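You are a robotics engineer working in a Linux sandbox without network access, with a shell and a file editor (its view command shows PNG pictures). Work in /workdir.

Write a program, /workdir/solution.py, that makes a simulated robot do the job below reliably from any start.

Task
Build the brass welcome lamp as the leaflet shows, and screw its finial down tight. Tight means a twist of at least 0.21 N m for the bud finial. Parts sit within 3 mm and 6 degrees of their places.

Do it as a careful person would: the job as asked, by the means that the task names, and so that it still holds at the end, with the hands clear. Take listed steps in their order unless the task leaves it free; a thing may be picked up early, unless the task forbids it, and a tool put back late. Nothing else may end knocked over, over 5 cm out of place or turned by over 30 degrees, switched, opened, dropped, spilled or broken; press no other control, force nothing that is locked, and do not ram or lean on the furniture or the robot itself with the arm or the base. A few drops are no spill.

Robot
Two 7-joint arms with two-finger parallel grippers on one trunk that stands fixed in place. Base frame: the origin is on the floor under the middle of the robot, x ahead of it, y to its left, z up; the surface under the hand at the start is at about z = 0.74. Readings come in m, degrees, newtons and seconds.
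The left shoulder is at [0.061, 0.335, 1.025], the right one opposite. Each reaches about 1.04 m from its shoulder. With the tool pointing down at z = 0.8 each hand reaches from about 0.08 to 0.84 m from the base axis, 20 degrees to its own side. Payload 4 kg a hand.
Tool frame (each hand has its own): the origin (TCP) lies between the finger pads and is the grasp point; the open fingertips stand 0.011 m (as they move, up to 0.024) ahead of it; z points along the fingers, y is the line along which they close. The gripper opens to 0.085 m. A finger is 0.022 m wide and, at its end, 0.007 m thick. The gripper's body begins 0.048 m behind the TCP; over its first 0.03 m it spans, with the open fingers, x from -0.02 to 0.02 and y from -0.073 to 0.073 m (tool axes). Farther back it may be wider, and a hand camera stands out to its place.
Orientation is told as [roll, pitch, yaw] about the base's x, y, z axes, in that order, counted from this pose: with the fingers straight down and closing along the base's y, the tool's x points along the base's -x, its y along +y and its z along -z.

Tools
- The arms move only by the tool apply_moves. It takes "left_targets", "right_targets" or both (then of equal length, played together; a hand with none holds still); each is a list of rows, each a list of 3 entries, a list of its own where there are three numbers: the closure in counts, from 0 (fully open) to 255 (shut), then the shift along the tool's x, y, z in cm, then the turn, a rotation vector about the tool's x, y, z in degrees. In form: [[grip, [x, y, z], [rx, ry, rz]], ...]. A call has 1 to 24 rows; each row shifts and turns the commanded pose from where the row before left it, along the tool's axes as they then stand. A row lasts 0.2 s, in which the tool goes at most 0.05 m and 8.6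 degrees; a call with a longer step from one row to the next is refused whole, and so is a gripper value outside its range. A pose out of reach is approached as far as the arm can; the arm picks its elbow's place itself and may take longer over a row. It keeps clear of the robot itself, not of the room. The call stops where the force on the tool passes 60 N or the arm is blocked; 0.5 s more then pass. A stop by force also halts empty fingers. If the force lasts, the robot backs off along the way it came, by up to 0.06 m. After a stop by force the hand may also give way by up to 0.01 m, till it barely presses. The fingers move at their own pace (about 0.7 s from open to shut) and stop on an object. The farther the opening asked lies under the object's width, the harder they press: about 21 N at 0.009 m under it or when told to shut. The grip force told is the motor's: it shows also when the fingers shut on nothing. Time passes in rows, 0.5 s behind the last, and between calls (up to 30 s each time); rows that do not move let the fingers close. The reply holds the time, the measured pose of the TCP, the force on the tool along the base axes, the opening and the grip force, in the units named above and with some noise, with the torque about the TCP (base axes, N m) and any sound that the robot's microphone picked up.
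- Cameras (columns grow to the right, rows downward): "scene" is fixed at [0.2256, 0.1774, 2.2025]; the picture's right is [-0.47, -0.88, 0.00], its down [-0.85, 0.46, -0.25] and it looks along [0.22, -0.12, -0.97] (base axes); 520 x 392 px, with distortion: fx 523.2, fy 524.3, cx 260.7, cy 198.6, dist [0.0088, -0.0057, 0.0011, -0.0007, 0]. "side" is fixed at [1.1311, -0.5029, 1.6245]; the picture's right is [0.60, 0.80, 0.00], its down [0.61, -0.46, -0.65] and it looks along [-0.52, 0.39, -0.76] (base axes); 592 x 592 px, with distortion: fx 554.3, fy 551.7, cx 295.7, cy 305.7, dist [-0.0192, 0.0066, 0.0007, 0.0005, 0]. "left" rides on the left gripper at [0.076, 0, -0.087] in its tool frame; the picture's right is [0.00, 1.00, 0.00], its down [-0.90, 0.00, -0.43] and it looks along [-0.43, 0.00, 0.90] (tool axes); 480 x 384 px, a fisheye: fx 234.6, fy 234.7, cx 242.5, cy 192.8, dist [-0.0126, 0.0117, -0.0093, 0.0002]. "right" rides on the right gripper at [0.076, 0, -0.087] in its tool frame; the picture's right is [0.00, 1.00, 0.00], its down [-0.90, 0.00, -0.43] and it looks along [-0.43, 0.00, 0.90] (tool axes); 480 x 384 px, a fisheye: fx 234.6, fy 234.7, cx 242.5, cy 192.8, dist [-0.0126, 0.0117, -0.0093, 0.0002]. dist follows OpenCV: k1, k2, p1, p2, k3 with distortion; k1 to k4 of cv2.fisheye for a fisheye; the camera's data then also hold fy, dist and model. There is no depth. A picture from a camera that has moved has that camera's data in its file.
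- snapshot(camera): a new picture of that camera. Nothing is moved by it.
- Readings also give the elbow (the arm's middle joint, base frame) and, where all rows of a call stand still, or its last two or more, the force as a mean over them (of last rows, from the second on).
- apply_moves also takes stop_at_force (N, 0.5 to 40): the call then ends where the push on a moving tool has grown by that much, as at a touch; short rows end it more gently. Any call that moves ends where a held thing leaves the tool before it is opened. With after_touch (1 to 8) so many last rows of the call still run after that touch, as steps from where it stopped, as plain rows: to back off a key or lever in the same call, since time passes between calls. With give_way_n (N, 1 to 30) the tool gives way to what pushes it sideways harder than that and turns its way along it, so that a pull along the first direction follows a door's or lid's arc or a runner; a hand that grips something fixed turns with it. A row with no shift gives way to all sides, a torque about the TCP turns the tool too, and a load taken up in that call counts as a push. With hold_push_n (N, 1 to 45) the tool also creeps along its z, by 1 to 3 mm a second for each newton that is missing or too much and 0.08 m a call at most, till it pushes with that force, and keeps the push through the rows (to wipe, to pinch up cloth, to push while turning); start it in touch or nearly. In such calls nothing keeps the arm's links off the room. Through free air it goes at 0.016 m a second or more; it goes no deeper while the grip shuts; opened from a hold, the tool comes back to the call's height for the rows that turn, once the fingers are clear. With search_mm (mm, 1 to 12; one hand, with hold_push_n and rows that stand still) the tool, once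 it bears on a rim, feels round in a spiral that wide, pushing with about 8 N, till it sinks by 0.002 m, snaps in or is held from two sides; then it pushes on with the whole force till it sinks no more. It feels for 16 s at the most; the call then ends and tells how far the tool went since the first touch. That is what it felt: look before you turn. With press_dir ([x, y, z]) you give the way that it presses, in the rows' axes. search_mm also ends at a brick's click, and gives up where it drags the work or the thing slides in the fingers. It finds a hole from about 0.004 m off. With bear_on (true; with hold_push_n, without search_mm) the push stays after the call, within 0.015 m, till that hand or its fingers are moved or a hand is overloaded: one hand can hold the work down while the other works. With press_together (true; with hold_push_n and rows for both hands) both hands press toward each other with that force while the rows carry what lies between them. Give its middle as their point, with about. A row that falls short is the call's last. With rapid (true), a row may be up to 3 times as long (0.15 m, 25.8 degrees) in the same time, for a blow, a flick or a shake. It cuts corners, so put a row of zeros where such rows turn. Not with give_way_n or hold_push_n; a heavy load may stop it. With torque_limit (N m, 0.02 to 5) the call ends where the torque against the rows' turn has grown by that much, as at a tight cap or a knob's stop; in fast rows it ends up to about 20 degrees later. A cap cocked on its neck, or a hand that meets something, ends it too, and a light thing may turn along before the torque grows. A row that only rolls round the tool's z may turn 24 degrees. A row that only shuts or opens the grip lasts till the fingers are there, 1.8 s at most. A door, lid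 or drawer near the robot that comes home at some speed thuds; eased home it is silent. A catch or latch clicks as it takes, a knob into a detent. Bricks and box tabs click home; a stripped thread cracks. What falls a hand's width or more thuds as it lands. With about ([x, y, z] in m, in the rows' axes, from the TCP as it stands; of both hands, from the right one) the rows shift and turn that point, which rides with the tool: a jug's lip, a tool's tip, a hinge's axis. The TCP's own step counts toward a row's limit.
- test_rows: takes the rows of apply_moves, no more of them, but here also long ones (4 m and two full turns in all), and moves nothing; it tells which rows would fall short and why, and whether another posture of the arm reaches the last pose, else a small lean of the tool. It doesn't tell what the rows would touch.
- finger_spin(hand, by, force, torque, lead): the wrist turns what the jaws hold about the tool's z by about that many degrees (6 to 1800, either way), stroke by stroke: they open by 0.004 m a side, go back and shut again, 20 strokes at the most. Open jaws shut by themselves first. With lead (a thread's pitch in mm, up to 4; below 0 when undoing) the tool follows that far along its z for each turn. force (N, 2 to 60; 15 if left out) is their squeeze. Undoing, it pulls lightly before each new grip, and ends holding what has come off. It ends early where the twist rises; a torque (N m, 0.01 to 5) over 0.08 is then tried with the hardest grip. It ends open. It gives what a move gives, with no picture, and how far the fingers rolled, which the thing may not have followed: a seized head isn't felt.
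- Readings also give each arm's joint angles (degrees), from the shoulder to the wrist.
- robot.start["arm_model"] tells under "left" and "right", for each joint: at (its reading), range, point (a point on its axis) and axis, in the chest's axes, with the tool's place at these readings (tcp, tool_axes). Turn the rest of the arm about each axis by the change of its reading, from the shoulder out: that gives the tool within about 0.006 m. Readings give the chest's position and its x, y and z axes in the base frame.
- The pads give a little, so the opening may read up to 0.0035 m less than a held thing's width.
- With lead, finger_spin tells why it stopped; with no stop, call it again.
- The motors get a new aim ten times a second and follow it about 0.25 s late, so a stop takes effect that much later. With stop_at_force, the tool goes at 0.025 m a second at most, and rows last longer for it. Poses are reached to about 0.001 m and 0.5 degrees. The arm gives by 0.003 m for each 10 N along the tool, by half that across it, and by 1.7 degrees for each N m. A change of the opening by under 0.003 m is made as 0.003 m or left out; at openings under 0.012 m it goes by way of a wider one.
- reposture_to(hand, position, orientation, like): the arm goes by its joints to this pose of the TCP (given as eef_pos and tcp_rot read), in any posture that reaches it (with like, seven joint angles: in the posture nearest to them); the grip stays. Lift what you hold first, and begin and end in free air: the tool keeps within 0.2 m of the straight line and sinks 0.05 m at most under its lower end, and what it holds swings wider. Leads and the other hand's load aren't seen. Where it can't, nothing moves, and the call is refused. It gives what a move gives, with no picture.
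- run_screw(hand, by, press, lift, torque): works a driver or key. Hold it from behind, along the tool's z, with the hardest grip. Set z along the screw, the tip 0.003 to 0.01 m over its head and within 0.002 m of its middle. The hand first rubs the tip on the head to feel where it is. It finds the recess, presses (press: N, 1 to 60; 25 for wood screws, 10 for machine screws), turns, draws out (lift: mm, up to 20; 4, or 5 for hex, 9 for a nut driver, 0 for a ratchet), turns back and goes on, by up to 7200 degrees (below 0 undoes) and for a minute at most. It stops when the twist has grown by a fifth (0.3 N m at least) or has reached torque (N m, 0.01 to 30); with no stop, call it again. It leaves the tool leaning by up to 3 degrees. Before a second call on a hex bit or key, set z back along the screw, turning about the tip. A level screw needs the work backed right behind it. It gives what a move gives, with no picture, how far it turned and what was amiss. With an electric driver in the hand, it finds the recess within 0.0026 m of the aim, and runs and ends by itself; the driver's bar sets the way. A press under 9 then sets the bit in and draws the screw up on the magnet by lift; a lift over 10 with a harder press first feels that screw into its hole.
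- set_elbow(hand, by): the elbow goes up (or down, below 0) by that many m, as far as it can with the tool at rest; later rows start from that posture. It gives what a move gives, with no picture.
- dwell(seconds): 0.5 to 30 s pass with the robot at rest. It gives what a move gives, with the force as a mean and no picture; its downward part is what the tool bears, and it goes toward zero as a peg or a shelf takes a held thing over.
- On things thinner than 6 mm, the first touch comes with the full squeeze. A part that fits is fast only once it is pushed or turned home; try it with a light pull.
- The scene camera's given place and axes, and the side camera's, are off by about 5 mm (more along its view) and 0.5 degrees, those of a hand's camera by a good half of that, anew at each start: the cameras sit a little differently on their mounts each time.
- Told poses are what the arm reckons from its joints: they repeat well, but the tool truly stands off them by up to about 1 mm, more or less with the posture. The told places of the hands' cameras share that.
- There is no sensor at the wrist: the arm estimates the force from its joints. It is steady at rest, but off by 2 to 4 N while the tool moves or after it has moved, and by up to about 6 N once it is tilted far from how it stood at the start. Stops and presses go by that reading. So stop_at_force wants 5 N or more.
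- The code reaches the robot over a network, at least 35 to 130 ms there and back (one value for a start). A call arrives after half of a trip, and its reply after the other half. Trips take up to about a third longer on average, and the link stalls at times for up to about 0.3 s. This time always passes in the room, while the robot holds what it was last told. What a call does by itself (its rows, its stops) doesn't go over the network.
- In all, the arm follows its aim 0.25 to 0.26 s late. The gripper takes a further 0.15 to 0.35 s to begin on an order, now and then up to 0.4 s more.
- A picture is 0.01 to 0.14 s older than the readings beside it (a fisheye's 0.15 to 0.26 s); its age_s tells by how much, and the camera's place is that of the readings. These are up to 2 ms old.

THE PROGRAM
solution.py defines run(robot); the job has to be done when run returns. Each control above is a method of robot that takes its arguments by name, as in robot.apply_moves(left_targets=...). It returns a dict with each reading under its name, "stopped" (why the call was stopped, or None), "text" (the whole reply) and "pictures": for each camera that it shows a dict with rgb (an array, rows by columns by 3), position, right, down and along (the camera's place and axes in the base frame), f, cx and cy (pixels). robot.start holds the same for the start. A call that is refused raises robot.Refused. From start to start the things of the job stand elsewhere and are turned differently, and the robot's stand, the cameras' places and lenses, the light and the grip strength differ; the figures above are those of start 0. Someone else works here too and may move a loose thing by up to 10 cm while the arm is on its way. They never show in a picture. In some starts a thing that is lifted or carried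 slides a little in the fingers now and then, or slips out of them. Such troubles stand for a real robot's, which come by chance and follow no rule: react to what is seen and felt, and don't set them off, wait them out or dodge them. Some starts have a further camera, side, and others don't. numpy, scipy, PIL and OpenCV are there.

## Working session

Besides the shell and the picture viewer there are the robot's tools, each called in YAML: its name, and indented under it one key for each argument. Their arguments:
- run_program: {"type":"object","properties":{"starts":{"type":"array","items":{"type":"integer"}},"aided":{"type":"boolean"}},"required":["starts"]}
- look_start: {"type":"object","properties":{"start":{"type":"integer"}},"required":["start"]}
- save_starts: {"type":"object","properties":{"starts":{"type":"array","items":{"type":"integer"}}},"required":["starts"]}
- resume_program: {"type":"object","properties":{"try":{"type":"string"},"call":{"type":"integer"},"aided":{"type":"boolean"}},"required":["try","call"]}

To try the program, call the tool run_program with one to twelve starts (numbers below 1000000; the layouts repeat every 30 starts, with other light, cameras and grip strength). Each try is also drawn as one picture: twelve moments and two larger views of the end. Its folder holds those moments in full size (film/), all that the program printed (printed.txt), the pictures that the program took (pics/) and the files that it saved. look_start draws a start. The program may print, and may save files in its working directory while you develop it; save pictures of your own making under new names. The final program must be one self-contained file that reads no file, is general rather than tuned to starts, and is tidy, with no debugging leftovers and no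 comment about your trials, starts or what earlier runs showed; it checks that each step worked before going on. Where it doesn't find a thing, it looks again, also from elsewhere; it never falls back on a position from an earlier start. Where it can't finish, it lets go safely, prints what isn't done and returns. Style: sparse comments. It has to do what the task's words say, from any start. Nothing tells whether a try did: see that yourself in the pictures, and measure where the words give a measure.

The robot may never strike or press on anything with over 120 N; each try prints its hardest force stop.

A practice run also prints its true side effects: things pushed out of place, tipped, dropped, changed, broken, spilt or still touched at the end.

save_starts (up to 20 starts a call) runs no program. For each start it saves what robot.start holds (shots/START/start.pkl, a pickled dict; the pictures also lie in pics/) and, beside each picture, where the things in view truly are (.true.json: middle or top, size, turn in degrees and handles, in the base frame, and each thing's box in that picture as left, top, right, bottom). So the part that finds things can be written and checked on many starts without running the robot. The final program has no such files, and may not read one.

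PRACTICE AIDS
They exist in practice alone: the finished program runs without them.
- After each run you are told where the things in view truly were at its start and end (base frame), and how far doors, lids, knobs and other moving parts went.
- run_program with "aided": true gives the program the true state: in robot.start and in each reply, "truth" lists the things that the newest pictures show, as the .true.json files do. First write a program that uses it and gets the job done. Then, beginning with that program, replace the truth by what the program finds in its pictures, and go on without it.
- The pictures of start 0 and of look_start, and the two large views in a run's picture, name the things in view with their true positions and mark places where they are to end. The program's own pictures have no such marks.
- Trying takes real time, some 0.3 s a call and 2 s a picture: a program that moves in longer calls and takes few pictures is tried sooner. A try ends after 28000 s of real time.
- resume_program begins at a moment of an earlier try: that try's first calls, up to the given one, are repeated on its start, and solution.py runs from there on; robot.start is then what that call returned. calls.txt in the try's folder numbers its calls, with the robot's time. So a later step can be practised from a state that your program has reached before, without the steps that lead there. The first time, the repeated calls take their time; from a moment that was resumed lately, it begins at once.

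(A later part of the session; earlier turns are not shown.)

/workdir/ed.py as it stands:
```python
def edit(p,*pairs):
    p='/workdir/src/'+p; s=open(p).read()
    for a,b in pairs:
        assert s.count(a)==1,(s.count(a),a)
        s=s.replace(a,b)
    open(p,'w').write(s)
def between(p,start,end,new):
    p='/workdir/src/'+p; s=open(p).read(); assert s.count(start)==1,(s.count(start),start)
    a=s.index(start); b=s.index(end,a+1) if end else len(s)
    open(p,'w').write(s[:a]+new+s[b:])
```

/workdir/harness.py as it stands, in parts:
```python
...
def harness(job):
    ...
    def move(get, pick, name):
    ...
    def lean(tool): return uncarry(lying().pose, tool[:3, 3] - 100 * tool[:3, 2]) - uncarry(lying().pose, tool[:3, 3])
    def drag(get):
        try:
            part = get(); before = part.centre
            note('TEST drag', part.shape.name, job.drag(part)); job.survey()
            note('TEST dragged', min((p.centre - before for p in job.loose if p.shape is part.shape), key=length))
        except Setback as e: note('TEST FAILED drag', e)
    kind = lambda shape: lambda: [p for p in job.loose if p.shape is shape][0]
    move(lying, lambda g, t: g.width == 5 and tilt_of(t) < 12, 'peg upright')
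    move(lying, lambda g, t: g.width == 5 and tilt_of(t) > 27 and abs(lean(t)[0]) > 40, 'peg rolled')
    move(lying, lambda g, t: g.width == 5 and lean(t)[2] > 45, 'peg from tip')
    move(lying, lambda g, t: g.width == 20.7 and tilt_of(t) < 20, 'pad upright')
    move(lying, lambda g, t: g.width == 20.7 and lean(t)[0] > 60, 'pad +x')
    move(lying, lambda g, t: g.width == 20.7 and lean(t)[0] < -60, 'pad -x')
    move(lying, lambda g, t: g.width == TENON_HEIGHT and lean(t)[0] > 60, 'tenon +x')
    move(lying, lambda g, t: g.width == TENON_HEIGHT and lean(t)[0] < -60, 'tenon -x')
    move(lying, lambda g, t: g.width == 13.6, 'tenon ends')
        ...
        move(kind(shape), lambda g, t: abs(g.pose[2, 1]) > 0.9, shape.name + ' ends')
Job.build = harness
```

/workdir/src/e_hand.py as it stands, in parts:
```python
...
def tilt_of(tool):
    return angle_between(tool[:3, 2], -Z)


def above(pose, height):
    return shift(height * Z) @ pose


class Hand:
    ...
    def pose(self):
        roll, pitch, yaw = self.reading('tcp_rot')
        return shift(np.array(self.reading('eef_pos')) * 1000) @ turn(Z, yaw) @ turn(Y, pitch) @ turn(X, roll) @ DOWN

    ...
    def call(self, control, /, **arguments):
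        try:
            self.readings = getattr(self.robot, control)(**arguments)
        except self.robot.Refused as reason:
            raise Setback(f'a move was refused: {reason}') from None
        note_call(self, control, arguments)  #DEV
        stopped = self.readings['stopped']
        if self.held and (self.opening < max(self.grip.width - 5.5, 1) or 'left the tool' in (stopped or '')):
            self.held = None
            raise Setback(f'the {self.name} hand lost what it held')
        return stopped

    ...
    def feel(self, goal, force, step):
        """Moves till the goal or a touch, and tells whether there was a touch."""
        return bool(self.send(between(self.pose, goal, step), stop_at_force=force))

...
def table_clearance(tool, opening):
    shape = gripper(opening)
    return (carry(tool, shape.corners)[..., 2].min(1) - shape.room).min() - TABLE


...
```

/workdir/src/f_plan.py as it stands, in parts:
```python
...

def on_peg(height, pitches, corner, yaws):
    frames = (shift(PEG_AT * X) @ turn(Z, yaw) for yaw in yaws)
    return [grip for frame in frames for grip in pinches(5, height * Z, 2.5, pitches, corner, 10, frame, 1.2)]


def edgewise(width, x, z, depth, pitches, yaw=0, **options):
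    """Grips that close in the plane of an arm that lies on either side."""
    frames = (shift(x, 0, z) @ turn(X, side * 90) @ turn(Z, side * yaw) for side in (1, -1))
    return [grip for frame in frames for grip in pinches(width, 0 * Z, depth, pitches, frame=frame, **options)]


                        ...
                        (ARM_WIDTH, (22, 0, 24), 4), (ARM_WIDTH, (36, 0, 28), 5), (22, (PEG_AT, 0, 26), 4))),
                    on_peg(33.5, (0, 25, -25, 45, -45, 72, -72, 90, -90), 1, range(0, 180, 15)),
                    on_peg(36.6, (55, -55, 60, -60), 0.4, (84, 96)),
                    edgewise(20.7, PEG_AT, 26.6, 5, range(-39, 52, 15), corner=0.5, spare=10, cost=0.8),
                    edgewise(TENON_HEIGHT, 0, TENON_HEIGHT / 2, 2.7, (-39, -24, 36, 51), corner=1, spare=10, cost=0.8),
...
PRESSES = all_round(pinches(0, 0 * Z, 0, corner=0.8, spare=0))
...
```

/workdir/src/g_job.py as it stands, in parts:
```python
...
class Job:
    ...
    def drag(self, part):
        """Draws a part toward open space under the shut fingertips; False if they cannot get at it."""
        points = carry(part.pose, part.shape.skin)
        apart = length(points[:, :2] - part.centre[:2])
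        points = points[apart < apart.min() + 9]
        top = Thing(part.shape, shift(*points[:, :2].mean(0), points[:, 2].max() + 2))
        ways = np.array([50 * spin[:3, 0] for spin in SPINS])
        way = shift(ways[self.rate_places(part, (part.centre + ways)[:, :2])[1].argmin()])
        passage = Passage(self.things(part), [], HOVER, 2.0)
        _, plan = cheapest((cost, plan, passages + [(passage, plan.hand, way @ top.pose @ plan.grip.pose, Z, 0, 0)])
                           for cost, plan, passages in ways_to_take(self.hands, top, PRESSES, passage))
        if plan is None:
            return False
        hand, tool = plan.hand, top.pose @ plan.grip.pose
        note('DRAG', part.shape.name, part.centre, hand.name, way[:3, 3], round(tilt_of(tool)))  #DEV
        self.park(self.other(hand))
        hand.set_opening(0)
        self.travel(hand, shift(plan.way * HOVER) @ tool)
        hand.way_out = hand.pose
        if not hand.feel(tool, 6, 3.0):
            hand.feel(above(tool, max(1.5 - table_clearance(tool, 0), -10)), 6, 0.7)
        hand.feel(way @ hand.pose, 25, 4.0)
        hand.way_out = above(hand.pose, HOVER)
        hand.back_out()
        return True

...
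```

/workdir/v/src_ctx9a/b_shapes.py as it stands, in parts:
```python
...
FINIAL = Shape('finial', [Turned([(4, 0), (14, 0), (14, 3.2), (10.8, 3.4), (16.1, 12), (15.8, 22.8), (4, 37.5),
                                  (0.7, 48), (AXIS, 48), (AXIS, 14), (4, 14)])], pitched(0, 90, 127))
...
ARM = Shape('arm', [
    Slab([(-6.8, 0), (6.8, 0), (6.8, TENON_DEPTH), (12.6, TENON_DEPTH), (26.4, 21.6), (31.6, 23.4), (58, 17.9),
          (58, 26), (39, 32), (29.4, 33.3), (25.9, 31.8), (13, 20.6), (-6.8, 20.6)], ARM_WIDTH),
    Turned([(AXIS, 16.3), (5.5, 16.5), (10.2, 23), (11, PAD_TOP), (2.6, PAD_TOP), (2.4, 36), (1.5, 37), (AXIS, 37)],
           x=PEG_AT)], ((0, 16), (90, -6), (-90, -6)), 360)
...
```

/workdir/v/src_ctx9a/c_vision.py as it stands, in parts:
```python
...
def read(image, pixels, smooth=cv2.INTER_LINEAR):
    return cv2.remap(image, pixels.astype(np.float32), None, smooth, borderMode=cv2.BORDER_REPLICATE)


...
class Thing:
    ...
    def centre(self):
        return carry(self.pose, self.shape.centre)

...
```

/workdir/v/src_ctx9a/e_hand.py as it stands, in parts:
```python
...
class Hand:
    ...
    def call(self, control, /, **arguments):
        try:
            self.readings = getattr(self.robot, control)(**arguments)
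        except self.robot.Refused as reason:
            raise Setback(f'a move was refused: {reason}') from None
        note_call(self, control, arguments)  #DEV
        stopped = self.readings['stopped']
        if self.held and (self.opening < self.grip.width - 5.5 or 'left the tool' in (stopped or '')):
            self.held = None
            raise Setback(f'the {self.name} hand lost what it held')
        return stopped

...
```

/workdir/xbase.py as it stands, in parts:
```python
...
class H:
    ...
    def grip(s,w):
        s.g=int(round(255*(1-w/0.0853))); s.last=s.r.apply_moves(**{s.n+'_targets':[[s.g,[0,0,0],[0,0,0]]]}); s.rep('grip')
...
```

run_program:
  starts: [2,5]
  aided: true

```text
start 2: the program ran to its end; ended at 1047 s after 676 calls; force stops 0; side effects: none; picture: runs/036_start2/film.png
truly, at the start (base frame, m): lamp foot middle [0.653, 0.005, 0.858], turned 69.0 degrees; bell sleeve middle [0.516, -0.134, 0.758], turned -76.0 degrees; large drip dish middle [0.63, 0.18, 0.749], turned -90.0 degrees; ball sleeve middle [0.444, 0.129, 0.76], turned -154.0 degrees; arm hub middle [0.522, 0.312, 0.752], turned -95.0 degrees; lamp arm middle [0.475, -0.223, 0.763], turned 104.0 degrees; oil cup middle [0.764, -0.268, 0.753], turned -135.0 degrees; lamp arm middle [0.426, -0.129, 0.75], turned -28.0 degrees; oil cup middle [0.6, -0.437, 0.753], turned -43.0 degrees; lamp arm middle [0.435, -0.462, 0.748], turned 6.0 degrees; oil cup middle [0.801, -0.34, 0.753], turned 80.0 degrees; lamp arm middle [0.383, -0.278, 0.75], turned -96.0 degrees; oil cup middle [0.489, -0.053, 0.753], turned -132.0 degrees; lamp arm middle [0.565, -0.518, 0.75], turned 168.0 degrees; oil cup middle [0.695, -0.149, 0.753], turned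 6.0 degrees; lamp arm middle [0.617, -0.354, 0.75], turned 117.0 degrees
truly, at the end (base frame, m): lamp foot middle [0.653, 0.005, 0.858], turned 69.0 degrees; bell sleeve middle [0.483, 0.206, 0.758], turned -67.0 degrees; large drip dish middle [0.63, 0.18, 0.749], turned -90.0 degrees; ball sleeve middle [0.48, 0.112, 0.759], turned -61.0 degrees; arm hub middle [0.522, 0.312, 0.752], turned -95.0 degrees; lamp arm middle [0.475, -0.223, 0.763], turned 104.0 degrees; oil cup middle [0.764, -0.268, 0.753], turned -135.0 degrees; lamp arm middle [0.426, -0.129, 0.75], turned -28.0 degrees; oil cup middle [0.6, -0.437, 0.753], turned -43.0 degrees; lamp arm middle [0.419, -0.532, 0.748], turned -61.0 degrees; oil cup middle [0.801, -0.34, 0.753], turned 80.0 degrees; lamp arm middle [0.383, -0.278, 0.75], turned -96.0 degrees; oil cup middle [0.489, -0.053, 0.753], turned -132.0 degrees; lamp arm middle [0.565, -0.518, 0.75], turned 168.0 degrees; oil cup middle [0.695, -0.149, 0.753], turned 6.0 degrees; lamp arm middle [0.617, -0.354, 0.75], turned 117.0 degrees
Not done: bell sleeve: 1 not on the lamp; large dish: 1 not on the lamp; ball sleeve: 1 not on the lamp; hub: 1 not on the lamp; arm: 6 not on the lamp; hub cap: 1 not on the lamp; spool sleeve: 1 not on the lamp; small dish: 1 not on the lamp; finial: 1 not on the lamp; oil cup: 6 not on the lamp; finial: not tight

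start 5: the program ran to its end; ended at 886 s after 577 calls; force stops 0; side effects: none; picture: runs/036_start5/film.png
truly, at the start (base frame, m): lamp foot middle [0.556, -0.013, 0.858], turned -89.0 degrees; bell sleeve middle [0.348, -0.038, 0.758], turned -33.0 degrees; large drip dish middle [0.568, 0.193, 0.749], turned -104.0 degrees; ball sleeve middle [0.664, -0.051, 0.76], turned -88.0 degrees; arm hub middle [0.365, 0.247, 0.752], turned 54.0 degrees; lamp arm middle [0.454, -0.049, 0.75], turned 90.0 degrees; oil cup middle [0.704, -0.141, 0.753], turned -80.0 degrees; lamp arm middle [0.482, -0.502, 0.75], turned -167.0 degrees; oil cup middle [0.551, -0.394, 0.753], turned 178.0 degrees; lamp arm middle [0.338, -0.326, 0.75], turned -15.0 degrees; oil cup middle [0.613, -0.181, 0.753], turned -154.0 degrees; lamp arm middle [0.353, -0.457, 0.75], turned 71.0 degrees; oil cup middle [0.504, -0.147, 0.753], turned -27.0 degrees; lamp arm middle [0.537, -0.27, 0.748], turned 159.0 degrees; oil cup middle [0.617, -0.491, 0.753], turned 158.0 degrees; lamp arm middle [0.443, -0.41, 0.765], turned 0.0 degrees
truly, at the end (base frame, m): lamp foot middle [0.556, -0.013, 0.858], turned -89.0 degrees; bell sleeve middle [0.502, -0.327, 0.768], turned -68.0 degrees; large drip dish middle [0.568, 0.193, 0.749], turned -104.0 degrees; ball sleeve middle [0.641, -0.389, 0.759], turned 0.0 degrees; arm hub middle [0.365, 0.247, 0.752], turned 54.0 degrees; lamp arm middle [0.454, -0.049, 0.75], turned 90.0 degrees; oil cup middle [0.704, -0.141, 0.753], turned -80.0 degrees; lamp arm middle [0.482, -0.502, 0.75], turned -167.0 degrees; oil cup middle [0.551, -0.394, 0.753], turned 178.0 degrees; lamp arm middle [0.338, -0.326, 0.75], turned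 -15.0 degrees; oil cup middle [0.613, -0.181, 0.753], turned -154.0 degrees; lamp arm middle [0.353, -0.457, 0.75], turned 71.0 degrees; oil cup middle [0.504, -0.147, 0.753], turned -27.0 degrees; lamp arm middle [0.562, -0.255, 0.748], turned -179.0 degrees; oil cup middle [0.617, -0.491, 0.753], turned 158.0 degrees; lamp arm middle [0.443, -0.41, 0.765], turned 0.0 degrees
Not done: bell sleeve: 1 not on the lamp; large dish: 1 not on the lamp; ball sleeve: 1 not on the lamp; hub: 1 not on the lamp; arm: 6 not on the lamp; hub cap: 1 not on the lamp; spool sleeve: 1 not on the lamp; small dish: 1 not on the lamp; finial: 1 not on the lamp; oil cup: 6 not on the lamp; finial: not tight
```

```bash
cd /workdir; for s in 2 5; do echo == $s; grep -E '^(TEST|DRAG|SLID|SETBACK|fit [0-9]+ put_down)' runs/036_start$s/log.txt | cut -c1-135; done
```

```text
== 2
TEST peg upright right (5, 15, 1.2) tilt 9
SLID arm 0.53 0.79 [ 0.  -0.3  2.6  3.2  0.1 -1.7]
TEST FAILED peg upright the right hand lost what it held
TEST peg rolled no plan 0
TEST peg from tip no plan 0
TEST pad upright right (20.7, 30.7, 0.811900826446281) tilt 15
fit 15 put_down arm score 0.77 at [ 401.4 -499.4  744.6] moved [ 1.3  0.3  0.2  0.5 -0.4 -0.5] doubt [0.58, 0.46, 0.79]
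TEST OK pad upright
TEST pad +x right (20.7, 30.7, 1.6598347107438016) tilt 45
fit 25 put_down arm score 0.75 at [ 437.8 -500.5  744.1] moved [-0.2 -1.2 -0.3 -0.7 -0.3  0.4] doubt [0.33, 1.53, 0.76]
TEST OK pad +x
TEST pad -x right (20.7, 30.7, 1.302809917355372) tilt 46
fit 35 put_down arm score 0.70 at [ 456.4 -532.5  744.1] moved [-0.8 -0.7 -0.4  0.6  1.  -1. ] doubt [0.7, 0.48, 0.71]
TEST OK pad -x
TEST tenon +x right (20.6, 30.6, 1.6598347107438016) tilt 44
fit 45 put_down arm score 0.71 at [ 438.2 -499.3  744.9] moved [ 0.3 -0.1  0.4  0.3 -0.6  0.4] doubt [0.25, 0.8, 0.73]
TEST OK tenon +x
TEST tenon -x left (20.6, 30.6, 1.302809917355372) tilt 45
fit 55 put_down arm score 0.77 at [ 437.8 -499.7  744.1] moved [-0.1 -0.5 -0.4  0.5  2.  -0.5] doubt [0.3, 0.46, 0.78]
TEST OK tenon -x
TEST tenon ends right (13.6, 21.6, 1.6049586776859504) tilt 37
fit 65 put_down arm score 0.80 at [ 417.9 -495.9  743.3] moved [-1.1 -1.5 -1.2 -2.   0.8 -0. ] doubt [0.8, 0.74, 0.76]
TEST OK tenon ends
DRAG arm [ 418.4 -533.6  748.1] right [35.4 35.4  0. ] 20
TEST drag arm True
TEST dragged [-0.8  0.1 -0.1]
TEST finial ends left (np.float64(48.0), np.float64(58.0), 1.0) tilt 15
SLID finial 0.63 0.75 [ 0.1  0.2  0.1  1.9 -0.  -0.9]
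fit 75 put_down finial score 0.69 at [613.8 429.7 757.4] moved [ 4.7  2.1  1.3  3.   1.8 -2.1] doubt [0.5, 0.48, 0.78]
TEST OK finial ends
DRAG finial [625.  408.5 755.9] left [-43.3  25.    0. ] 0
TEST drag finial True
TEST dragged [-1.7  0.3  0.1]
TEST spool sleeve lay right (28, 42.0, 0.5289256198347108) tilt 40
fit 85 put_down spool sleeve score 0.75 at [501.9 470.4 753.5] moved [ 0.   0.1 -0.5 -1.1 -0.   0.7] doubt [0.46, 0.46, 0.77]
TEST OK spool sleeve lay
TEST spool sleeve ends left (np.float64(45.6), np.float64(55.6), 1.0) tilt 15
fit 95 put_down spool sleeve score 0.78 at [503.3 470.4 754.1] moved [ 1.4  0.1  0.1  0.7 -0.  -0.5] doubt [0.69, 0.48, 0.74]
TEST OK spool sleeve ends
TEST ball sleeve lay right (38, 52.0, 0.5289256198347108) tilt 40
TEST FAILED ball sleeve lay the right hand lost what it held
TEST ball sleeve ends left (np.float64(40.0), np.float64(50.0), 1.0) tilt 36
fit 108 put_down ball sleeve score 0.74 at [462.7 101.7 759.4] moved [ 3.1 -5.1  0.2 -0.2  0.4 -1. ] doubt [0.5, 0.59, 0.71]
TEST OK ball sleeve ends
TEST bell sleeve lay left (29.4, 43.4, 0.5289256198347108) tilt 40
fit 118 put_down bell sleeve score 0.52 at [484.2 211.5 744.3] moved [ 2.8  0.8 -0.4 -4.4 -7.3 -0.8] doubt [0.46, 0.7, 0.77]
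TEST OK bell sleeve lay
TEST bell sleeve ends no plan 0
== 5
TEST peg upright right (5, 15, 1.2) tilt 6
TEST FAILED peg upright the right hand lost what it held
TEST peg rolled no plan 0
TEST peg from tip no plan 0
TEST pad upright right (20.7, 30.7, 0.8267768595041323) tilt 15
fit 12 put_down arm score 0.71 at [ 582.7 -281.7  745.8] moved [ 0.4  0.   1.3 -1.6 -1.1  0. ] doubt [0.41, 0.29, 0.74]
TEST OK pad upright
TEST pad +x no plan 0
TEST pad -x no plan 0
TEST tenon +x left (20.6, 30.6, 1.6598347107438016) tilt 47
fit 22 put_down arm score 0.85 at [ 596.  -268.8  745.7] moved [ 0.1 -1.1  1.2  0.6 -2.4 -0.6] doubt [0.49, 0.39, 0.79]
TEST OK tenon +x
TEST tenon -x no plan 0
TEST tenon ends no plan 0
DRAG arm [ 563.1 -250.   748. ] right [-12.9 -48.3   0. ] 0
TEST drag arm True
TEST dragged [ 0.1 -3.7  0.1]
TEST finial ends left (np.float64(48.0), np.float64(58.0), 1.0) tilt 0
fit 32 put_down finial score 0.68 at [672.8 303.7 757.7] moved [ 0.9 -0.1  1.6 -4.1 -0.   3.5] doubt [0.6, 0.51, 0.78]
TEST OK finial ends
DRAG finial [671.4 327.6 756. ] left [ 0. 50.  0.] 0
TEST drag finial True
TEST dragged [-1.6  0.8 -0. ]
TEST spool sleeve lay right (28, 42.0, 0.6694214876033059) tilt 45
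fit 42 put_down spool sleeve score 0.61 at [494.  287.4 753.3] moved [ 0.  -1.3 -0.7  0.   1.6 -0.2] doubt [0.53, 0.5, 0.78]
TEST OK spool sleeve lay
TEST spool sleeve ends left (np.float64(45.6), np.float64(55.6), 1.0) tilt 30
fit 52 put_down spool sleeve score 0.80 at [493.6 287.3 753.5] moved [-0.4 -1.4 -0.5  0.   0.5  0.4] doubt [0.45, 0.86, 0.7]
TEST OK spool sleeve ends
TEST ball sleeve lay right (38, 52.0, 0.6694214876033059) tilt 45
fit 62 put_down ball sleeve score 0.67 at [ 645.6 -408.8  758.8] moved [ 4.9  0.5 -0.4 -0.3 -0.  -0.4] doubt [0.39, 0.93, 0.56]
TEST OK ball sleeve lay
TEST ball sleeve ends right (np.float64(40.0), np.float64(50.0), 1.0) tilt 0
fit 72 put_down ball sleeve score 0.57 at [ 642.3 -409.1  759.4] moved [ 1.6  0.2  0.2 -0.7 -0.   2.4] doubt [0.59, 0.48, 0.74]
TEST OK ball sleeve ends
TEST bell sleeve lay right (29.4, 43.4, 0.5289256198347108) tilt 40
TEST FAILED bell sleeve lay the place is not free
TEST bell sleeve ends no plan 0
```

```bash
cd /workdir; awk '/TEST peg upright/{n=34} n>0{n--; print}' runs/036_start2/log.txt | cut -c1-210 | sed -n 8,34p; echo; awk '/TEST peg upright/{n=26} n>0{n--; print}' runs/036_start5/log.txt | cut -c1-260 | sed -n 14,26p; for s in 2 5; do echo; awk '/^DRAG/{n=9} n>0{n--; print}' runs/036_start$s/log.txt | cut -c1-200; done
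```

```text
fit 0 grasp arm score 0.77 at [ 400.6 -447.8  744.6] moved [ 0.8  1.5  0.   0.   0.  -0.1] doubt [0.34, 0.31, 0.38]
fit 1 confirm arm score 0.77 at [ 400.6 -447.8  744.6] moved [-0. -0.  0.  0.  0.  0.] doubt [0.33, 0.31, 0.38]
 .69 r appl 2  t131 [ 469.1 -483.9  833.1] F [ 1.9 -1.3 -0.8] w15.1 M [0.22, 0.28, -0.1] q [ -6  38 -19  98   9  54  57] [-18  37   0  97  -5  54  70]  
 .70 r appl 11 {'stop_at_force': 8} t134 [ 469.7 -483.9  779.5] F [ 1.5 -0.2  3.4] w15.1 M [-0.09, 0.1, 0.09] q [ -7  44 -18  99  11  47  56] [-18  43   0  99  -5  46  70]  
 .71 r appl 4 {'stop_at_force': 6} t135 [ 469.9 -483.7  774.6] F [ 0.9 -2.   1.2] w15.1 M [0.22, 0.01, -0.07] q [ -7  44 -17  99  11  47  55] [-18  44   0  99  -5  46  70]  
 .72 r appl 1  t136 [ 470.  -483.7  774.9] F [ 0.8 -2.1  1.1] w15.1 M [0.23, 0.0, -0.07] q [ -7  44 -17  99  11  47  55] [-18  44   0  99  -5  46  70]  
fit 2 confirm arm score 0.73 at [ 400.5 -447.8  744.8] moved [-0.1 -0.   0.1  0.   0.   0.2] doubt [0.3, 0.31, 0.36]
 .74 r appl 1  t137 [ 468.9 -484.   772.2] F [ 1.  -1.4  0.4] w15.1 M [0.04, 0.17, 0.02] q [ -7  44 -17  99  12  46  55] [-18  44   0  99  -5  46  70]  
 .75 r appl 1  t138 [ 470.  -483.7  773.4] F [ 1.2 -0.2 -0.8] w15.1 M [0.12, 0.3, -0.01] q [ -7  44 -18 100  11  46  56] [-18  44   0  99  -5  46  71]  
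 .76 r appl 1  t140 [ 470.1 -483.8  773.5] F [ 1.2 -0.3 -0.9] w5.7 M [0.11, 0.29, 0.0] q [ -7  44 -18 100  11  46  56] [-18  44   0  99  -5  46  71]  
 .77 r appl 8  t142 [ 468.5 -483.8  833.5] F [ 1.7  0.5 -2.7] w5.7 M [-0.18, 0.23, 0.15] q [ -6  38 -19  98   9  54  57] [-18  37   0  97  -5  54  70]  
 .78 r appl 1  t143 [ 468.9 -483.9  832.7] F [ 1.8  0.8 -2.4] w5.7 M [-0.25, 0.26, 0.08] q [ -6  38 -19  98   9  54  57] [-18  38   0  97  -5  54  70]  
fit 3 check_hold arm score 0.53 at [-43.5  59.9  37.9] moved [-1.1 -0.7 -0.6 -0.4 -0.2  0.9] doubt [0.24, 0.5, 0.27]
fit 4 check_hold arm score 0.79 at [-42.5  59.6  42.3] moved [-0.1 -1.   3.8  2.9 -0.1 -0.8] doubt [1.19, 0.62, 1.51]
SLID arm 0.53 0.79 [ 0.  -0.3  2.6  3.2  0.1 -1.7]
fit 5 check_hold arm score 0.79 at [-42.6  59.5  42.4] moved [-0.1 -0.1  0.1  0.2 -0.1  0. ] doubt [0.23, 0.41, 0.25]
 .80 r appl 5  t144 [ 452.3 -557.   834.6] F [-1.3  1.8 -0.7] w0.0 M [-0.19, -0.18, -0.05] q [-13  42 -22  91   9  60  54] [-26  41   0  91  -6  60  68] row 5 (right hand): the held thing left the tool 
TEST FAILED peg upright the right hand lost what it held
 .81 r appl 1  t146 [ 452.7 -556.8  834.4] F [-2.2  1.1  0. ] w14.7 M [-0.19, -0.42, 0.0] q [-13  42 -22  91   9  60  54] [-26  41   0  91  -7  60  68]  
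 .82 r appl 14  t149 [ 380.1 -480.5 1110.7] F [ 1.8 -0.8 -0.8] w14.7 M [0.06, 0.28, 0.04]   
 .83 r repo 0  t150 [ 380.2 -480.1 1110.3] F [ 1.9 -0.8 -1.1] w14.7 M [-0.02, 0.35, 0.06]   
 .84 l appl 1  t151 [ 379.9  480.5 1110.1] F [-0.7  1.   1.3] w85.3 M [-0.25, -0.01, -0.04]   
 .85 l appl 14  t154 [ 479.8  565.2 1045.4] F [-2.1 -0.3  1.8] w85.3 M [-0.2, -0.25, 0.01]   
 .86 l appl 1  t155 [ 479.7  565.  1045.6] F [-2.1 -0.2  1.9] w85.3 M [-0.22, -0.26, 0.01]   
 .88 l appl 7  t157 [ 479.5  414.2 1044.7] F [0.  0.3 1.5] w85.3 M [-0.09, 0.24, -0.02]   
 .89 l appl 1  t158 [ 479.6  414.7 1044.6] F [0.  0.4 1.6] w85.3 M [-0.11, 0.24, -0.02]   
 .91 l appl 7  t160 [ 480.4  265.  1044.5] F [-1.9  1.8  2.2] w85.3 M [-0.38, -0.16, 0.05] q [  2  17 -14  87   5  76  77] [-9 16  0 87  0 76 81]  

fit 2 confirm arm score 0.59 at [ 559.9 -298.8  744.6] moved [ 0.  -0.1 -0.  -0.   0.  -0.2] doubt [0.3, 0.33, 0.37]
 .74 r appl 1  t132 [ 519.6 -236.7  773.3] F [-0.9 -1.5  2.3] w14.5 M [0.14, -0.18, -0.13] q [ -2  46  18  95 -13  46 -47] [ 10  45   0  96   4  45 -62]  
 .75 r appl 1  t133 [ 521.4 -237.6  773.3] F [ 0.3 -0.2  1.8] w14.5 M [-0.14, -0.01, -0.09] q [ -2  47  18  95 -13  46 -48] [  9  45   0  95   5  45 -62]  
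 .76 r appl 1  t133 [ 519.9 -237.4  773.3] F [ 0.  -0.7  0.2] w14.5 M [-0.07, -0.03, -0.14] q [ -2  46  18  95 -13  46 -47] [  9  45   0  96   4  45 -62]  
 .77 r appl 1  t135 [ 519.9 -237.3  773.3] F [ 0.  -0.6  0.2] w5.6 M [-0.07, -0.03, -0.15] q [ -2  46  18  95 -13  46 -47] [  9  45   0  96   4  45 -62]  
 .78 r appl 8  t136 [ 520.3 -237.6  801.6] F [ 0.2  0.2 -0.8] w0.0 M [-0.11, 0.1, -0.32] q [ -2  44  18  94 -12  49 -48] [  9  42   0  95   4  48 -61] row 4 (right hand): the held thing left the tool 
TEST FAILED peg upright the right hand lost what it held
 .79 r appl 1  t137 [ 520.3 -237.6  801.7] F [-0.2  0.8 -0.9] w14.8 M [-0.18, 0.03, -0.32] q [ -2  44  18  94 -12  49 -48] [  9  42   0  95   4  48 -61]  
 .80 r appl 3  t138 [ 520.8 -237.2  833.6] F [-0.4  0.3 -0.7] w14.8 M [-0.16, -0.01, -0.16] q [ -3  41  20  93 -11  54 -49] [  9  39   0  93   4  53 -62]  
 .81 r appl 13  t141 [ 379.3 -479.3 1111.1] F [ 0.5 -1.1  0.5] w14.8 M [0.05, 0.14, -0.12]   
 .82 r repo 0  t142 [ 380.2 -480.  1109.6] F [0.3 0.6 1.6] w14.8 M [-0.19, 0.08, -0.06]   
 .83 l appl 1  t143 [ 379.9  480.  1110.4] F [ 0.8 -0.1 -0.3] w85.2 M [0.14, 0.17, -0.24]   
 .84 l appl 14  t146 [ 480.3  565.1 1043.6] F [-0.3  0.5  1. ] w85.2 M [0.04, -0.02, -0.18]   

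DRAG arm [ 418.4 -533.6  748.1] right [35.4 35.4  0. ] 20
 .317 r appl 1  t480 [ 420.7 -491.7  830.5] F [ 1.5  0.6 -0.5] w0.0 M [-0.14, 0.17, 0.08]   
 .318 r appl 6  t481 [ 415.9 -536.9  840.2] F [-1.3 -0.7 -1.2] w0.0 M [0.08, -0.09, 0.04]   
 .319 r appl 21 {'stop_at_force': 6} t486 [ 416.5 -537.2  779.1] F [1.3 0.1 0.4] w0.0 M [-0.12, 0.13, 0.03]   
 .320 r appl 14 {'stop_at_force': 6} t488 [ 416.4 -536.9  778.3] F [ 0.5 -0.6  0.1] w0.0 M [0.16, 0.13, -0.11]  row 7 (right hand): TOUCH 
 .321 r appl 13 {'stop_at_force': 25} t492 [ 451.9 -501.2  778.7] F [-0.5  0.3  0.3] w0.0 M [-0.05, -0.18, 0.01]   
 .322 r appl 5  t493 [ 450.9 -501.9  839.8] F [ 0.   0.2 -0.5] w0.0 M [-0.08, 0.07, -0.02]   
TEST drag arm True
 .323 r appl 10  t496 [ 381.2 -480.7 1110.5] F [ 1.2  1.1 -1. ] w0.0 M [-0.29, 0.16, 0.04]   
DRAG finial [625.  408.5 755.9] left [-43.3  25.    0. ] 0
 .410 l appl 1  t627 [619.5 407.4 834.6] F [ 0.9  0.2 -0.8] w0.0 M [-0.12, 0.24, -0.03]   
 .411 l appl 4  t628 [624.6 408.6 859.1] F [-1.4  0.2  0.3] w0.0 M [-0.16, -0.17, 0.06]   
 .412 l appl 21 {'stop_at_force': 6} t633 [625.4 408.2 797.8] F [-0.2  0.6  2.1] w0.0 M [-0.18, 0.08, 0.16]   
 .413 l appl 13 {'stop_at_force': 6} t636 [625.7 408.3 793.9] F [-1.5  0.1  1.4] w0.0 M [-0.2, -0.28, 0.11]  row 12 (left hand): TOUCH 
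 .414 l appl 13 {'stop_at_force': 25} t640 [582.6 433.1 793.5] F [1.5 0.8 1.9] w0.0 M [-0.21, 0.3, -0.1]   
 .415 l appl 5  t641 [582.7 433.3 854.2] F [-1.5  0.5 -0.1] w0.0 M [-0.2, -0.14, 0.03]   
TEST drag finial True
 .416 l appl 1  t643 [582.8 433.  853.5] F [ 0.  -0.4  1.5] w85.3 M [-0.12, 0.04, 0.03]   

DRAG arm [ 563.1 -250.   748. ] right [-12.9 -48.3   0. ] 0
 .199 l appl 24  t313 [ 414.8  352.9 1087.6] F [-0.7 -0.1  0.5] w30.4 M [0.15, 0.01, -0.07]   
 .200 l appl 5  t314 [ 378.6  480.7 1107.2] F [ 0.8 -0.3 -0.3] w30.4 M [0.09, 0.11, -0.04] q [ 9  5 19 90 -2 85 28] [25  5  0 90  0 85 25]  
 .201 l repo 0  t316 [ 379.9  480.4 1109.7] F [-0.4  1.1  0.7] w30.4 M [-0.12, -0.2, -0.26]   
 .202 r appl 1  t317 [ 379.9 -480.2 1109.7] F [ 1.6 -0.7 -0.2] w0.0 M [-0.02, 0.4, -0.17]   
 .203 r appl 14  t321 [ 563.1 -243.8  838.5] F [-0.8  0.6  0.9] w0.0 M [-0.14, -0.05, -0.14]   
 .204 r appl 20 {'stop_at_force': 6} t325 [ 563.6 -244.   778.7] F [0.1 0.  1.6] w0.0 M [-0.19, 0.09, 0.01]   
 .205 r appl 15 {'stop_at_force': 6} t328 [ 563.5 -244.2  775.6] F [0.9 0.6 3.5] w0.0 M [-0.32, 0.24, -0.01]  row 10 (right hand): TOUCH 
 .206 r appl 13 {'stop_at_force': 25} t331 [ 550.7 -292.3  775.9] F [0.3 2.7 1.9] w0.0 M [-0.43, 0.25, -0.22]   
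DRAG finial [671.4 327.6 756. ] left [ 0. 50.  0.] 0
 .298 l appl 1  t475 [672.3 328.1 834.3] F [-0.4  1.6 -1.5] w0.0 M [-0.05, -0.08, -0.29] q [  6  53 -14  65  14  64  -9] [ 0 52  0 65  1 63 -1]  
 .299 l appl 3  t476 [672.3 328.1 858.9] F [ 0.5 -0.4  0.4] w0.0 M [0.12, 0.03, -0.28] q [  7  52 -15  62  13  68  -8] [ 0 50  0 63  0 67  0]  
 .300 l appl 21 {'stop_at_force': 6} t481 [671.2 328.  797.7] F [0.4 1.3 0.2] w0.0 M [-0.07, -0.11, -0.16] q [  7  56 -15  66  15  60  -9] [ 0 55  0 66  0 59  0]  
 .301 l appl 13 {'stop_at_force': 6} t484 [671.7 328.1 793.4] F [-0.8  1.8  2.4] w0.0 M [-0.24, -0.06, -0.22] q [  7  56 -15  66  15  60  -9] [ 0 55  0 66  0 59  0] row 13 (left hand): TOUCH 
 .302 l appl 13 {'stop_at_force': 25} t487 [671.5 377.  793. ] F [ 1.3 -0.6 -0.6] w0.0 M [0.06, 0.15, -0.22] q [ 12  56 -15  66  14  60  -5] [ 4 55  0 66  0 59  4]  
 .303 l appl 5  t488 [671.3 377.  853.4] F [0.5 1.2 1.4] w0.0 M [-0.2, 0.06, -0.18] q [ 12  52 -16  63  13  67  -4] [ 4 51  0 63  0 66  4]  
TEST drag finial True
 .304 l appl 1  t490 [671.4 377.  853.6] F [0.4 1.3 1.4] w85.2 M [-0.2, 0.05, -0.17] q [ 12  52 -16  62  13  67  -4] [ 4 51  0 63  0 66  4]  
```

```bash
cd /workdir; python3 - <<'EOF'
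from ed import *
between('f_plan.py','def on_peg(','def edgewise(','')
edit('f_plan.py',('''                    on_peg(33.5, (0, 25, -25, 45, -45, 72, -72, 90, -90), 1, range(0, 180, 15)),
                    on_peg(36.6, (55, -55, 60, -60), 0.4, (84, 96)),
''',''))
edit('e_hand.py',("self.opening < max(self.grip.width - 5.5, 1) or","self.opening < self.grip.width - 5.5 or"))
edit('g_job.py',('''        hand.feel(way @ hand.pose, 25, 4.0)
''','''        hand.move(above(hand.pose, -min(2.5, table_clearance(hand.pose, 0) - 1)), 1.0)
        hand.feel(way @ hand.pose, 25, 4.0)
'''))
s=open('harness.py').read()
a=s.index("    move(lying, lambda g, t: g.width == 5"); b=s.index("Job.build")
s=s[:a]+'''    drag(lying); drag(kind(FINIAL))
    PRESSES[:] = [g for g in PRESSES if tilt_of(g.pose) > 35]
    drag(lying); drag(kind(FINIAL)); drag(lambda: [p for p in job.loose if p.shape is ARM and p.pose[2, 2] > 0.7 and p.centre[2] < 755][0])
'''+s[b:]
open('harness.py','w').write(s)
EOF
python3 t44.py arm 100; python3 build.py harness.py; awk '/TEST bell sleeve lay/{n=30} n>0{n--; print}' runs/036_start5/log.txt | cut -c1-200 | grep -B8 FAILED;  awk '/TEST ball sleeve lay/{n=30} n>0{n--; print}' runs/036_start2/log.txt | cut -c1-250 | grep -B8 FAILED
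```

```text
035_start58 8 18s
035_start61 4 18s
035_start62 5 20s
2232 lines
fit 78 check_hold bell sleeve score 0.77 at [21.2  0.  42.1] moved [-0.   0.1  0.  -0.1 -0.2  0.1] doubt [0.2, 0.3, 0.23]
 .502 r appl 15  t762 [ 494.8 -329.6  851. ] F [ 1.   0.7 -1.2] w27.5 M [-0.21, 0.12, 0.04] q [  1  48 -16  79  20  82  10] [-7 47  0 79 11 80 19]  
 .503 r appl 1  t763 [ 494.6 -329.3  851.1] F [ 1.   0.6 -1.3] w27.5 M [-0.19, 0.11, 0.03] q [  1  48 -16  79  20  82  10] [-7 47  0 79 11 80 19]  
fit 79 check_hold bell sleeve score 0.75 at [21.2 -0.1 42.1] moved [-0.  -0.1  0.   0.  -0.1 -0. ] doubt [0.2, 0.28, 0.23]
fit 80 check_hold bell sleeve score 0.69 at [22.6 -0.1 43.2] moved [ 1.4 -0.2  1.1  0.1  5.3 -0.1] doubt [0.46, 0.31, 0.78]
fit 81 check_hold bell sleeve score 0.76 at [21.2 -0.1 42.1] moved [-0.  0. -0.  0. -0. -0.] doubt [0.2, 0.28, 0.23]
 .505 r appl 1  t764 [ 495.7 -328.   852. ] F [ 1.2  0.  -1.2] w27.5 M [-0.17, 0.05, -0.1] q [  2  47 -16  80  20  82  10] [-7 47  0 79 10 79 19]  
 .506 r appl 12 {'stop_at_force': 8} t766 [ 495.8 -328.7  816.2] F [ 1.3 -0.5 -2.2] w27.5 M [-0.05, 0.17, 0.12] q [  1  50 -15  81  21  77   9] [-7 50  0 81 11 75 18] row 9 (right hand): TOUCH 
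TEST FAILED bell sleeve lay the place is not free
 .549 r appl 1  t843 [449.2 119.6 831.4] F [-1.7  0.7  1. ] w51.7 M [-0.11, -0.08, -0.24] q [22 54 14 80 36 54 67] [30 52  0 80 48 59 59]  
 .550 r appl 11 {'stop_at_force': 8} t846 [451.2 120.1 779.2] F [-0.2  1.   0. ] w52.1 M [-0.13, -0.01, -0.01] q [21 59 15 80 37 49 62] [29 57  0 81 52 55 53]  
 .551 r appl 4 {'stop_at_force': 6} t848 [449.3 120.1 773.3] F [ 1.3  1.4 -0.4] w51.7 M [-0.19, 0.22, 0.07] q [21 59 16 81 38 47 61] [30 58  0 82 52 54 53]  
 .552 r appl 1  t848 [449.4 120.1 773.6] F [ 1.3  1.4 -0.4] w51.7 M [-0.21, 0.22, 0.08] q [21 59 16 81 38 47 61] [30 58  0 82 52 54 53]  
fit 98 confirm ball sleeve score 0.78 at [445.2 127.9 740.7] moved [ 0.2 -0.3  0.3 -0.  -0.   0. ] doubt [0.24, 0.36, 0.2]
 .554 r appl 1  t850 [449.8 119.2 771.9] F [ 0.1  1.3 -1.1] w51.7 M [-0.03, 0.0, 0.03] q [21 60 15 80 37 48 62] [30 58  0 81 51 55 53]  
 .555 r appl 1  t851 [450.1 119.  771.9] F [ 0.   1.2 -0.4] w38.9 M [-0.16, -0.01, 0.05] q [21 60 15 80 37 48 62] [30 58  0 81 51 55 54]  
 .556 r appl 8  t853 [449.  120.6 831.9] F [-0.4  1.2 -0.8] w25.6 M [-0.08, 0.02, -0.13] q [22 53 14 80 36 53 67] [30 52  0 81 48 59 59] row 8 (right hand): the held thing left the tool 
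TEST FAILED ball sleeve lay the right hand lost what it held
```

run_program:
  starts: [2,5]
  aided: true

```text
start 2: the program ran to its end; ended at 706 s after 377 calls; force stops 0; side effects: none; picture: runs/037_start2/film.png
truly, at the start (base frame, m): lamp foot middle [0.653, 0.005, 0.858], turned 69.0 degrees; bell sleeve middle [0.516, -0.134, 0.758], turned -76.0 degrees; large drip dish middle [0.63, 0.18, 0.749], turned -90.0 degrees; ball sleeve middle [0.444, 0.129, 0.76], turned -154.0 degrees; arm hub middle [0.522, 0.312, 0.752], turned -95.0 degrees; lamp arm middle [0.475, -0.223, 0.763], turned 104.0 degrees; oil cup middle [0.764, -0.268, 0.753], turned -135.0 degrees; lamp arm middle [0.426, -0.129, 0.75], turned -28.0 degrees; oil cup middle [0.6, -0.437, 0.753], turned -43.0 degrees; lamp arm middle [0.435, -0.462, 0.748], turned 6.0 degrees; oil cup middle [0.801, -0.34, 0.753], turned 80.0 degrees; lamp arm middle [0.383, -0.278, 0.75], turned -96.0 degrees; oil cup middle [0.489, -0.053, 0.753], turned -132.0 degrees; lamp arm middle [0.565, -0.518, 0.75], turned 168.0 degrees; oil cup middle [0.695, -0.149, 0.753], turned 6.0 degrees; lamp arm middle [0.617, -0.354, 0.75], turned 117.0 degrees
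truly, at the end (base frame, m): lamp foot middle [0.653, 0.005, 0.858], turned 69.0 degrees; bell sleeve middle [0.516, -0.134, 0.758], turned -76.0 degrees; large drip dish middle [0.63, 0.18, 0.749], turned -90.0 degrees; ball sleeve middle [0.444, 0.129, 0.76], turned -154.0 degrees; arm hub middle [0.522, 0.312, 0.752], turned -95.0 degrees; lamp arm middle [0.475, -0.223, 0.763], turned 104.0 degrees; oil cup middle [0.764, -0.268, 0.753], turned -135.0 degrees; lamp arm middle [0.426, -0.129, 0.75], turned -28.0 degrees; oil cup middle [0.6, -0.437, 0.753], turned -43.0 degrees; lamp arm middle [0.436, -0.503, 0.748], turned 9.0 degrees; oil cup middle [0.801, -0.34, 0.753], turned 80.0 degrees; lamp arm middle [0.395, -0.269, 0.748], turned -101.0 degrees; oil cup middle [0.489, -0.053, 0.753], turned -132.0 degrees; lamp arm middle [0.565, -0.518, 0.75], turned 168.0 degrees; oil cup middle [0.695, -0.149, 0.753], turned 6.0 degrees; lamp arm middle [0.617, -0.354, 0.75], turned 117.0 degrees
Not done: bell sleeve: 1 not on the lamp; large dish: 1 not on the lamp; ball sleeve: 1 not on the lamp; hub: 1 not on the lamp; arm: 6 not on the lamp; hub cap: 1 not on the lamp; spool sleeve: 1 not on the lamp; small dish: 1 not on the lamp; finial: 1 not on the lamp; oil cup: 6 not on the lamp; finial: not tight

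start 5: the program ran to its end; ended at 690 s after 377 calls; force stops 0; side effects: none; picture: runs/037_start5/film.png
truly, at the start (base frame, m): lamp foot middle [0.556, -0.013, 0.858], turned -89.0 degrees; bell sleeve middle [0.348, -0.038, 0.758], turned -33.0 degrees; large drip dish middle [0.568, 0.193, 0.749], turned -104.0 degrees; ball sleeve middle [0.664, -0.051, 0.76], turned -88.0 degrees; arm hub middle [0.365, 0.247, 0.752], turned 54.0 degrees; lamp arm middle [0.454, -0.049, 0.75], turned 90.0 degrees; oil cup middle [0.704, -0.141, 0.753], turned -80.0 degrees; lamp arm middle [0.482, -0.502, 0.75], turned -167.0 degrees; oil cup middle [0.551, -0.394, 0.753], turned 178.0 degrees; lamp arm middle [0.338, -0.326, 0.75], turned -15.0 degrees; oil cup middle [0.613, -0.181, 0.753], turned -154.0 degrees; lamp arm middle [0.353, -0.457, 0.75], turned 71.0 degrees; oil cup middle [0.504, -0.147, 0.753], turned -27.0 degrees; lamp arm middle [0.537, -0.27, 0.748], turned 159.0 degrees; oil cup middle [0.617, -0.491, 0.753], turned 158.0 degrees; lamp arm middle [0.443, -0.41, 0.765], turned 0.0 degrees
truly, at the end (base frame, m): lamp foot middle [0.556, -0.013, 0.858], turned -89.0 degrees; bell sleeve middle [0.348, -0.038, 0.758], turned -33.0 degrees; large drip dish middle [0.568, 0.193, 0.749], turned -104.0 degrees; ball sleeve middle [0.664, -0.051, 0.76], turned -88.0 degrees; arm hub middle [0.365, 0.247, 0.752], turned 54.0 degrees; lamp arm middle [0.454, -0.049, 0.75], turned 90.0 degrees; oil cup middle [0.704, -0.141, 0.753], turned -80.0 degrees; lamp arm middle [0.482, -0.502, 0.75], turned -167.0 degrees; oil cup middle [0.551, -0.394, 0.753], turned 178.0 degrees; lamp arm middle [0.338, -0.326, 0.75],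 turned -15.0 degrees; oil cup middle [0.613, -0.181, 0.753], turned -154.0 degrees; lamp arm middle [0.365, -0.466, 0.748], turned 82.0 degrees; oil cup middle [0.504, -0.147, 0.753], turned -27.0 degrees; lamp arm middle [0.517, -0.278, 0.75], turned 160.0 degrees; oil cup middle [0.617, -0.491, 0.753], turned 158.0 degrees; lamp arm middle [0.441, -0.409, 0.765], turned 2.0 degrees
Not done: bell sleeve: 1 not on the lamp; large dish: 1 not on the lamp; ball sleeve: 1 not on the lamp; hub: 1 not on the lamp; arm: 6 not on the lamp; hub cap: 1 not on the lamp; spool sleeve: 1 not on the lamp; small dish: 1 not on the lamp; finial: 1 not on the lamp; oil cup: 6 not on the lamp; finial: not tight
```

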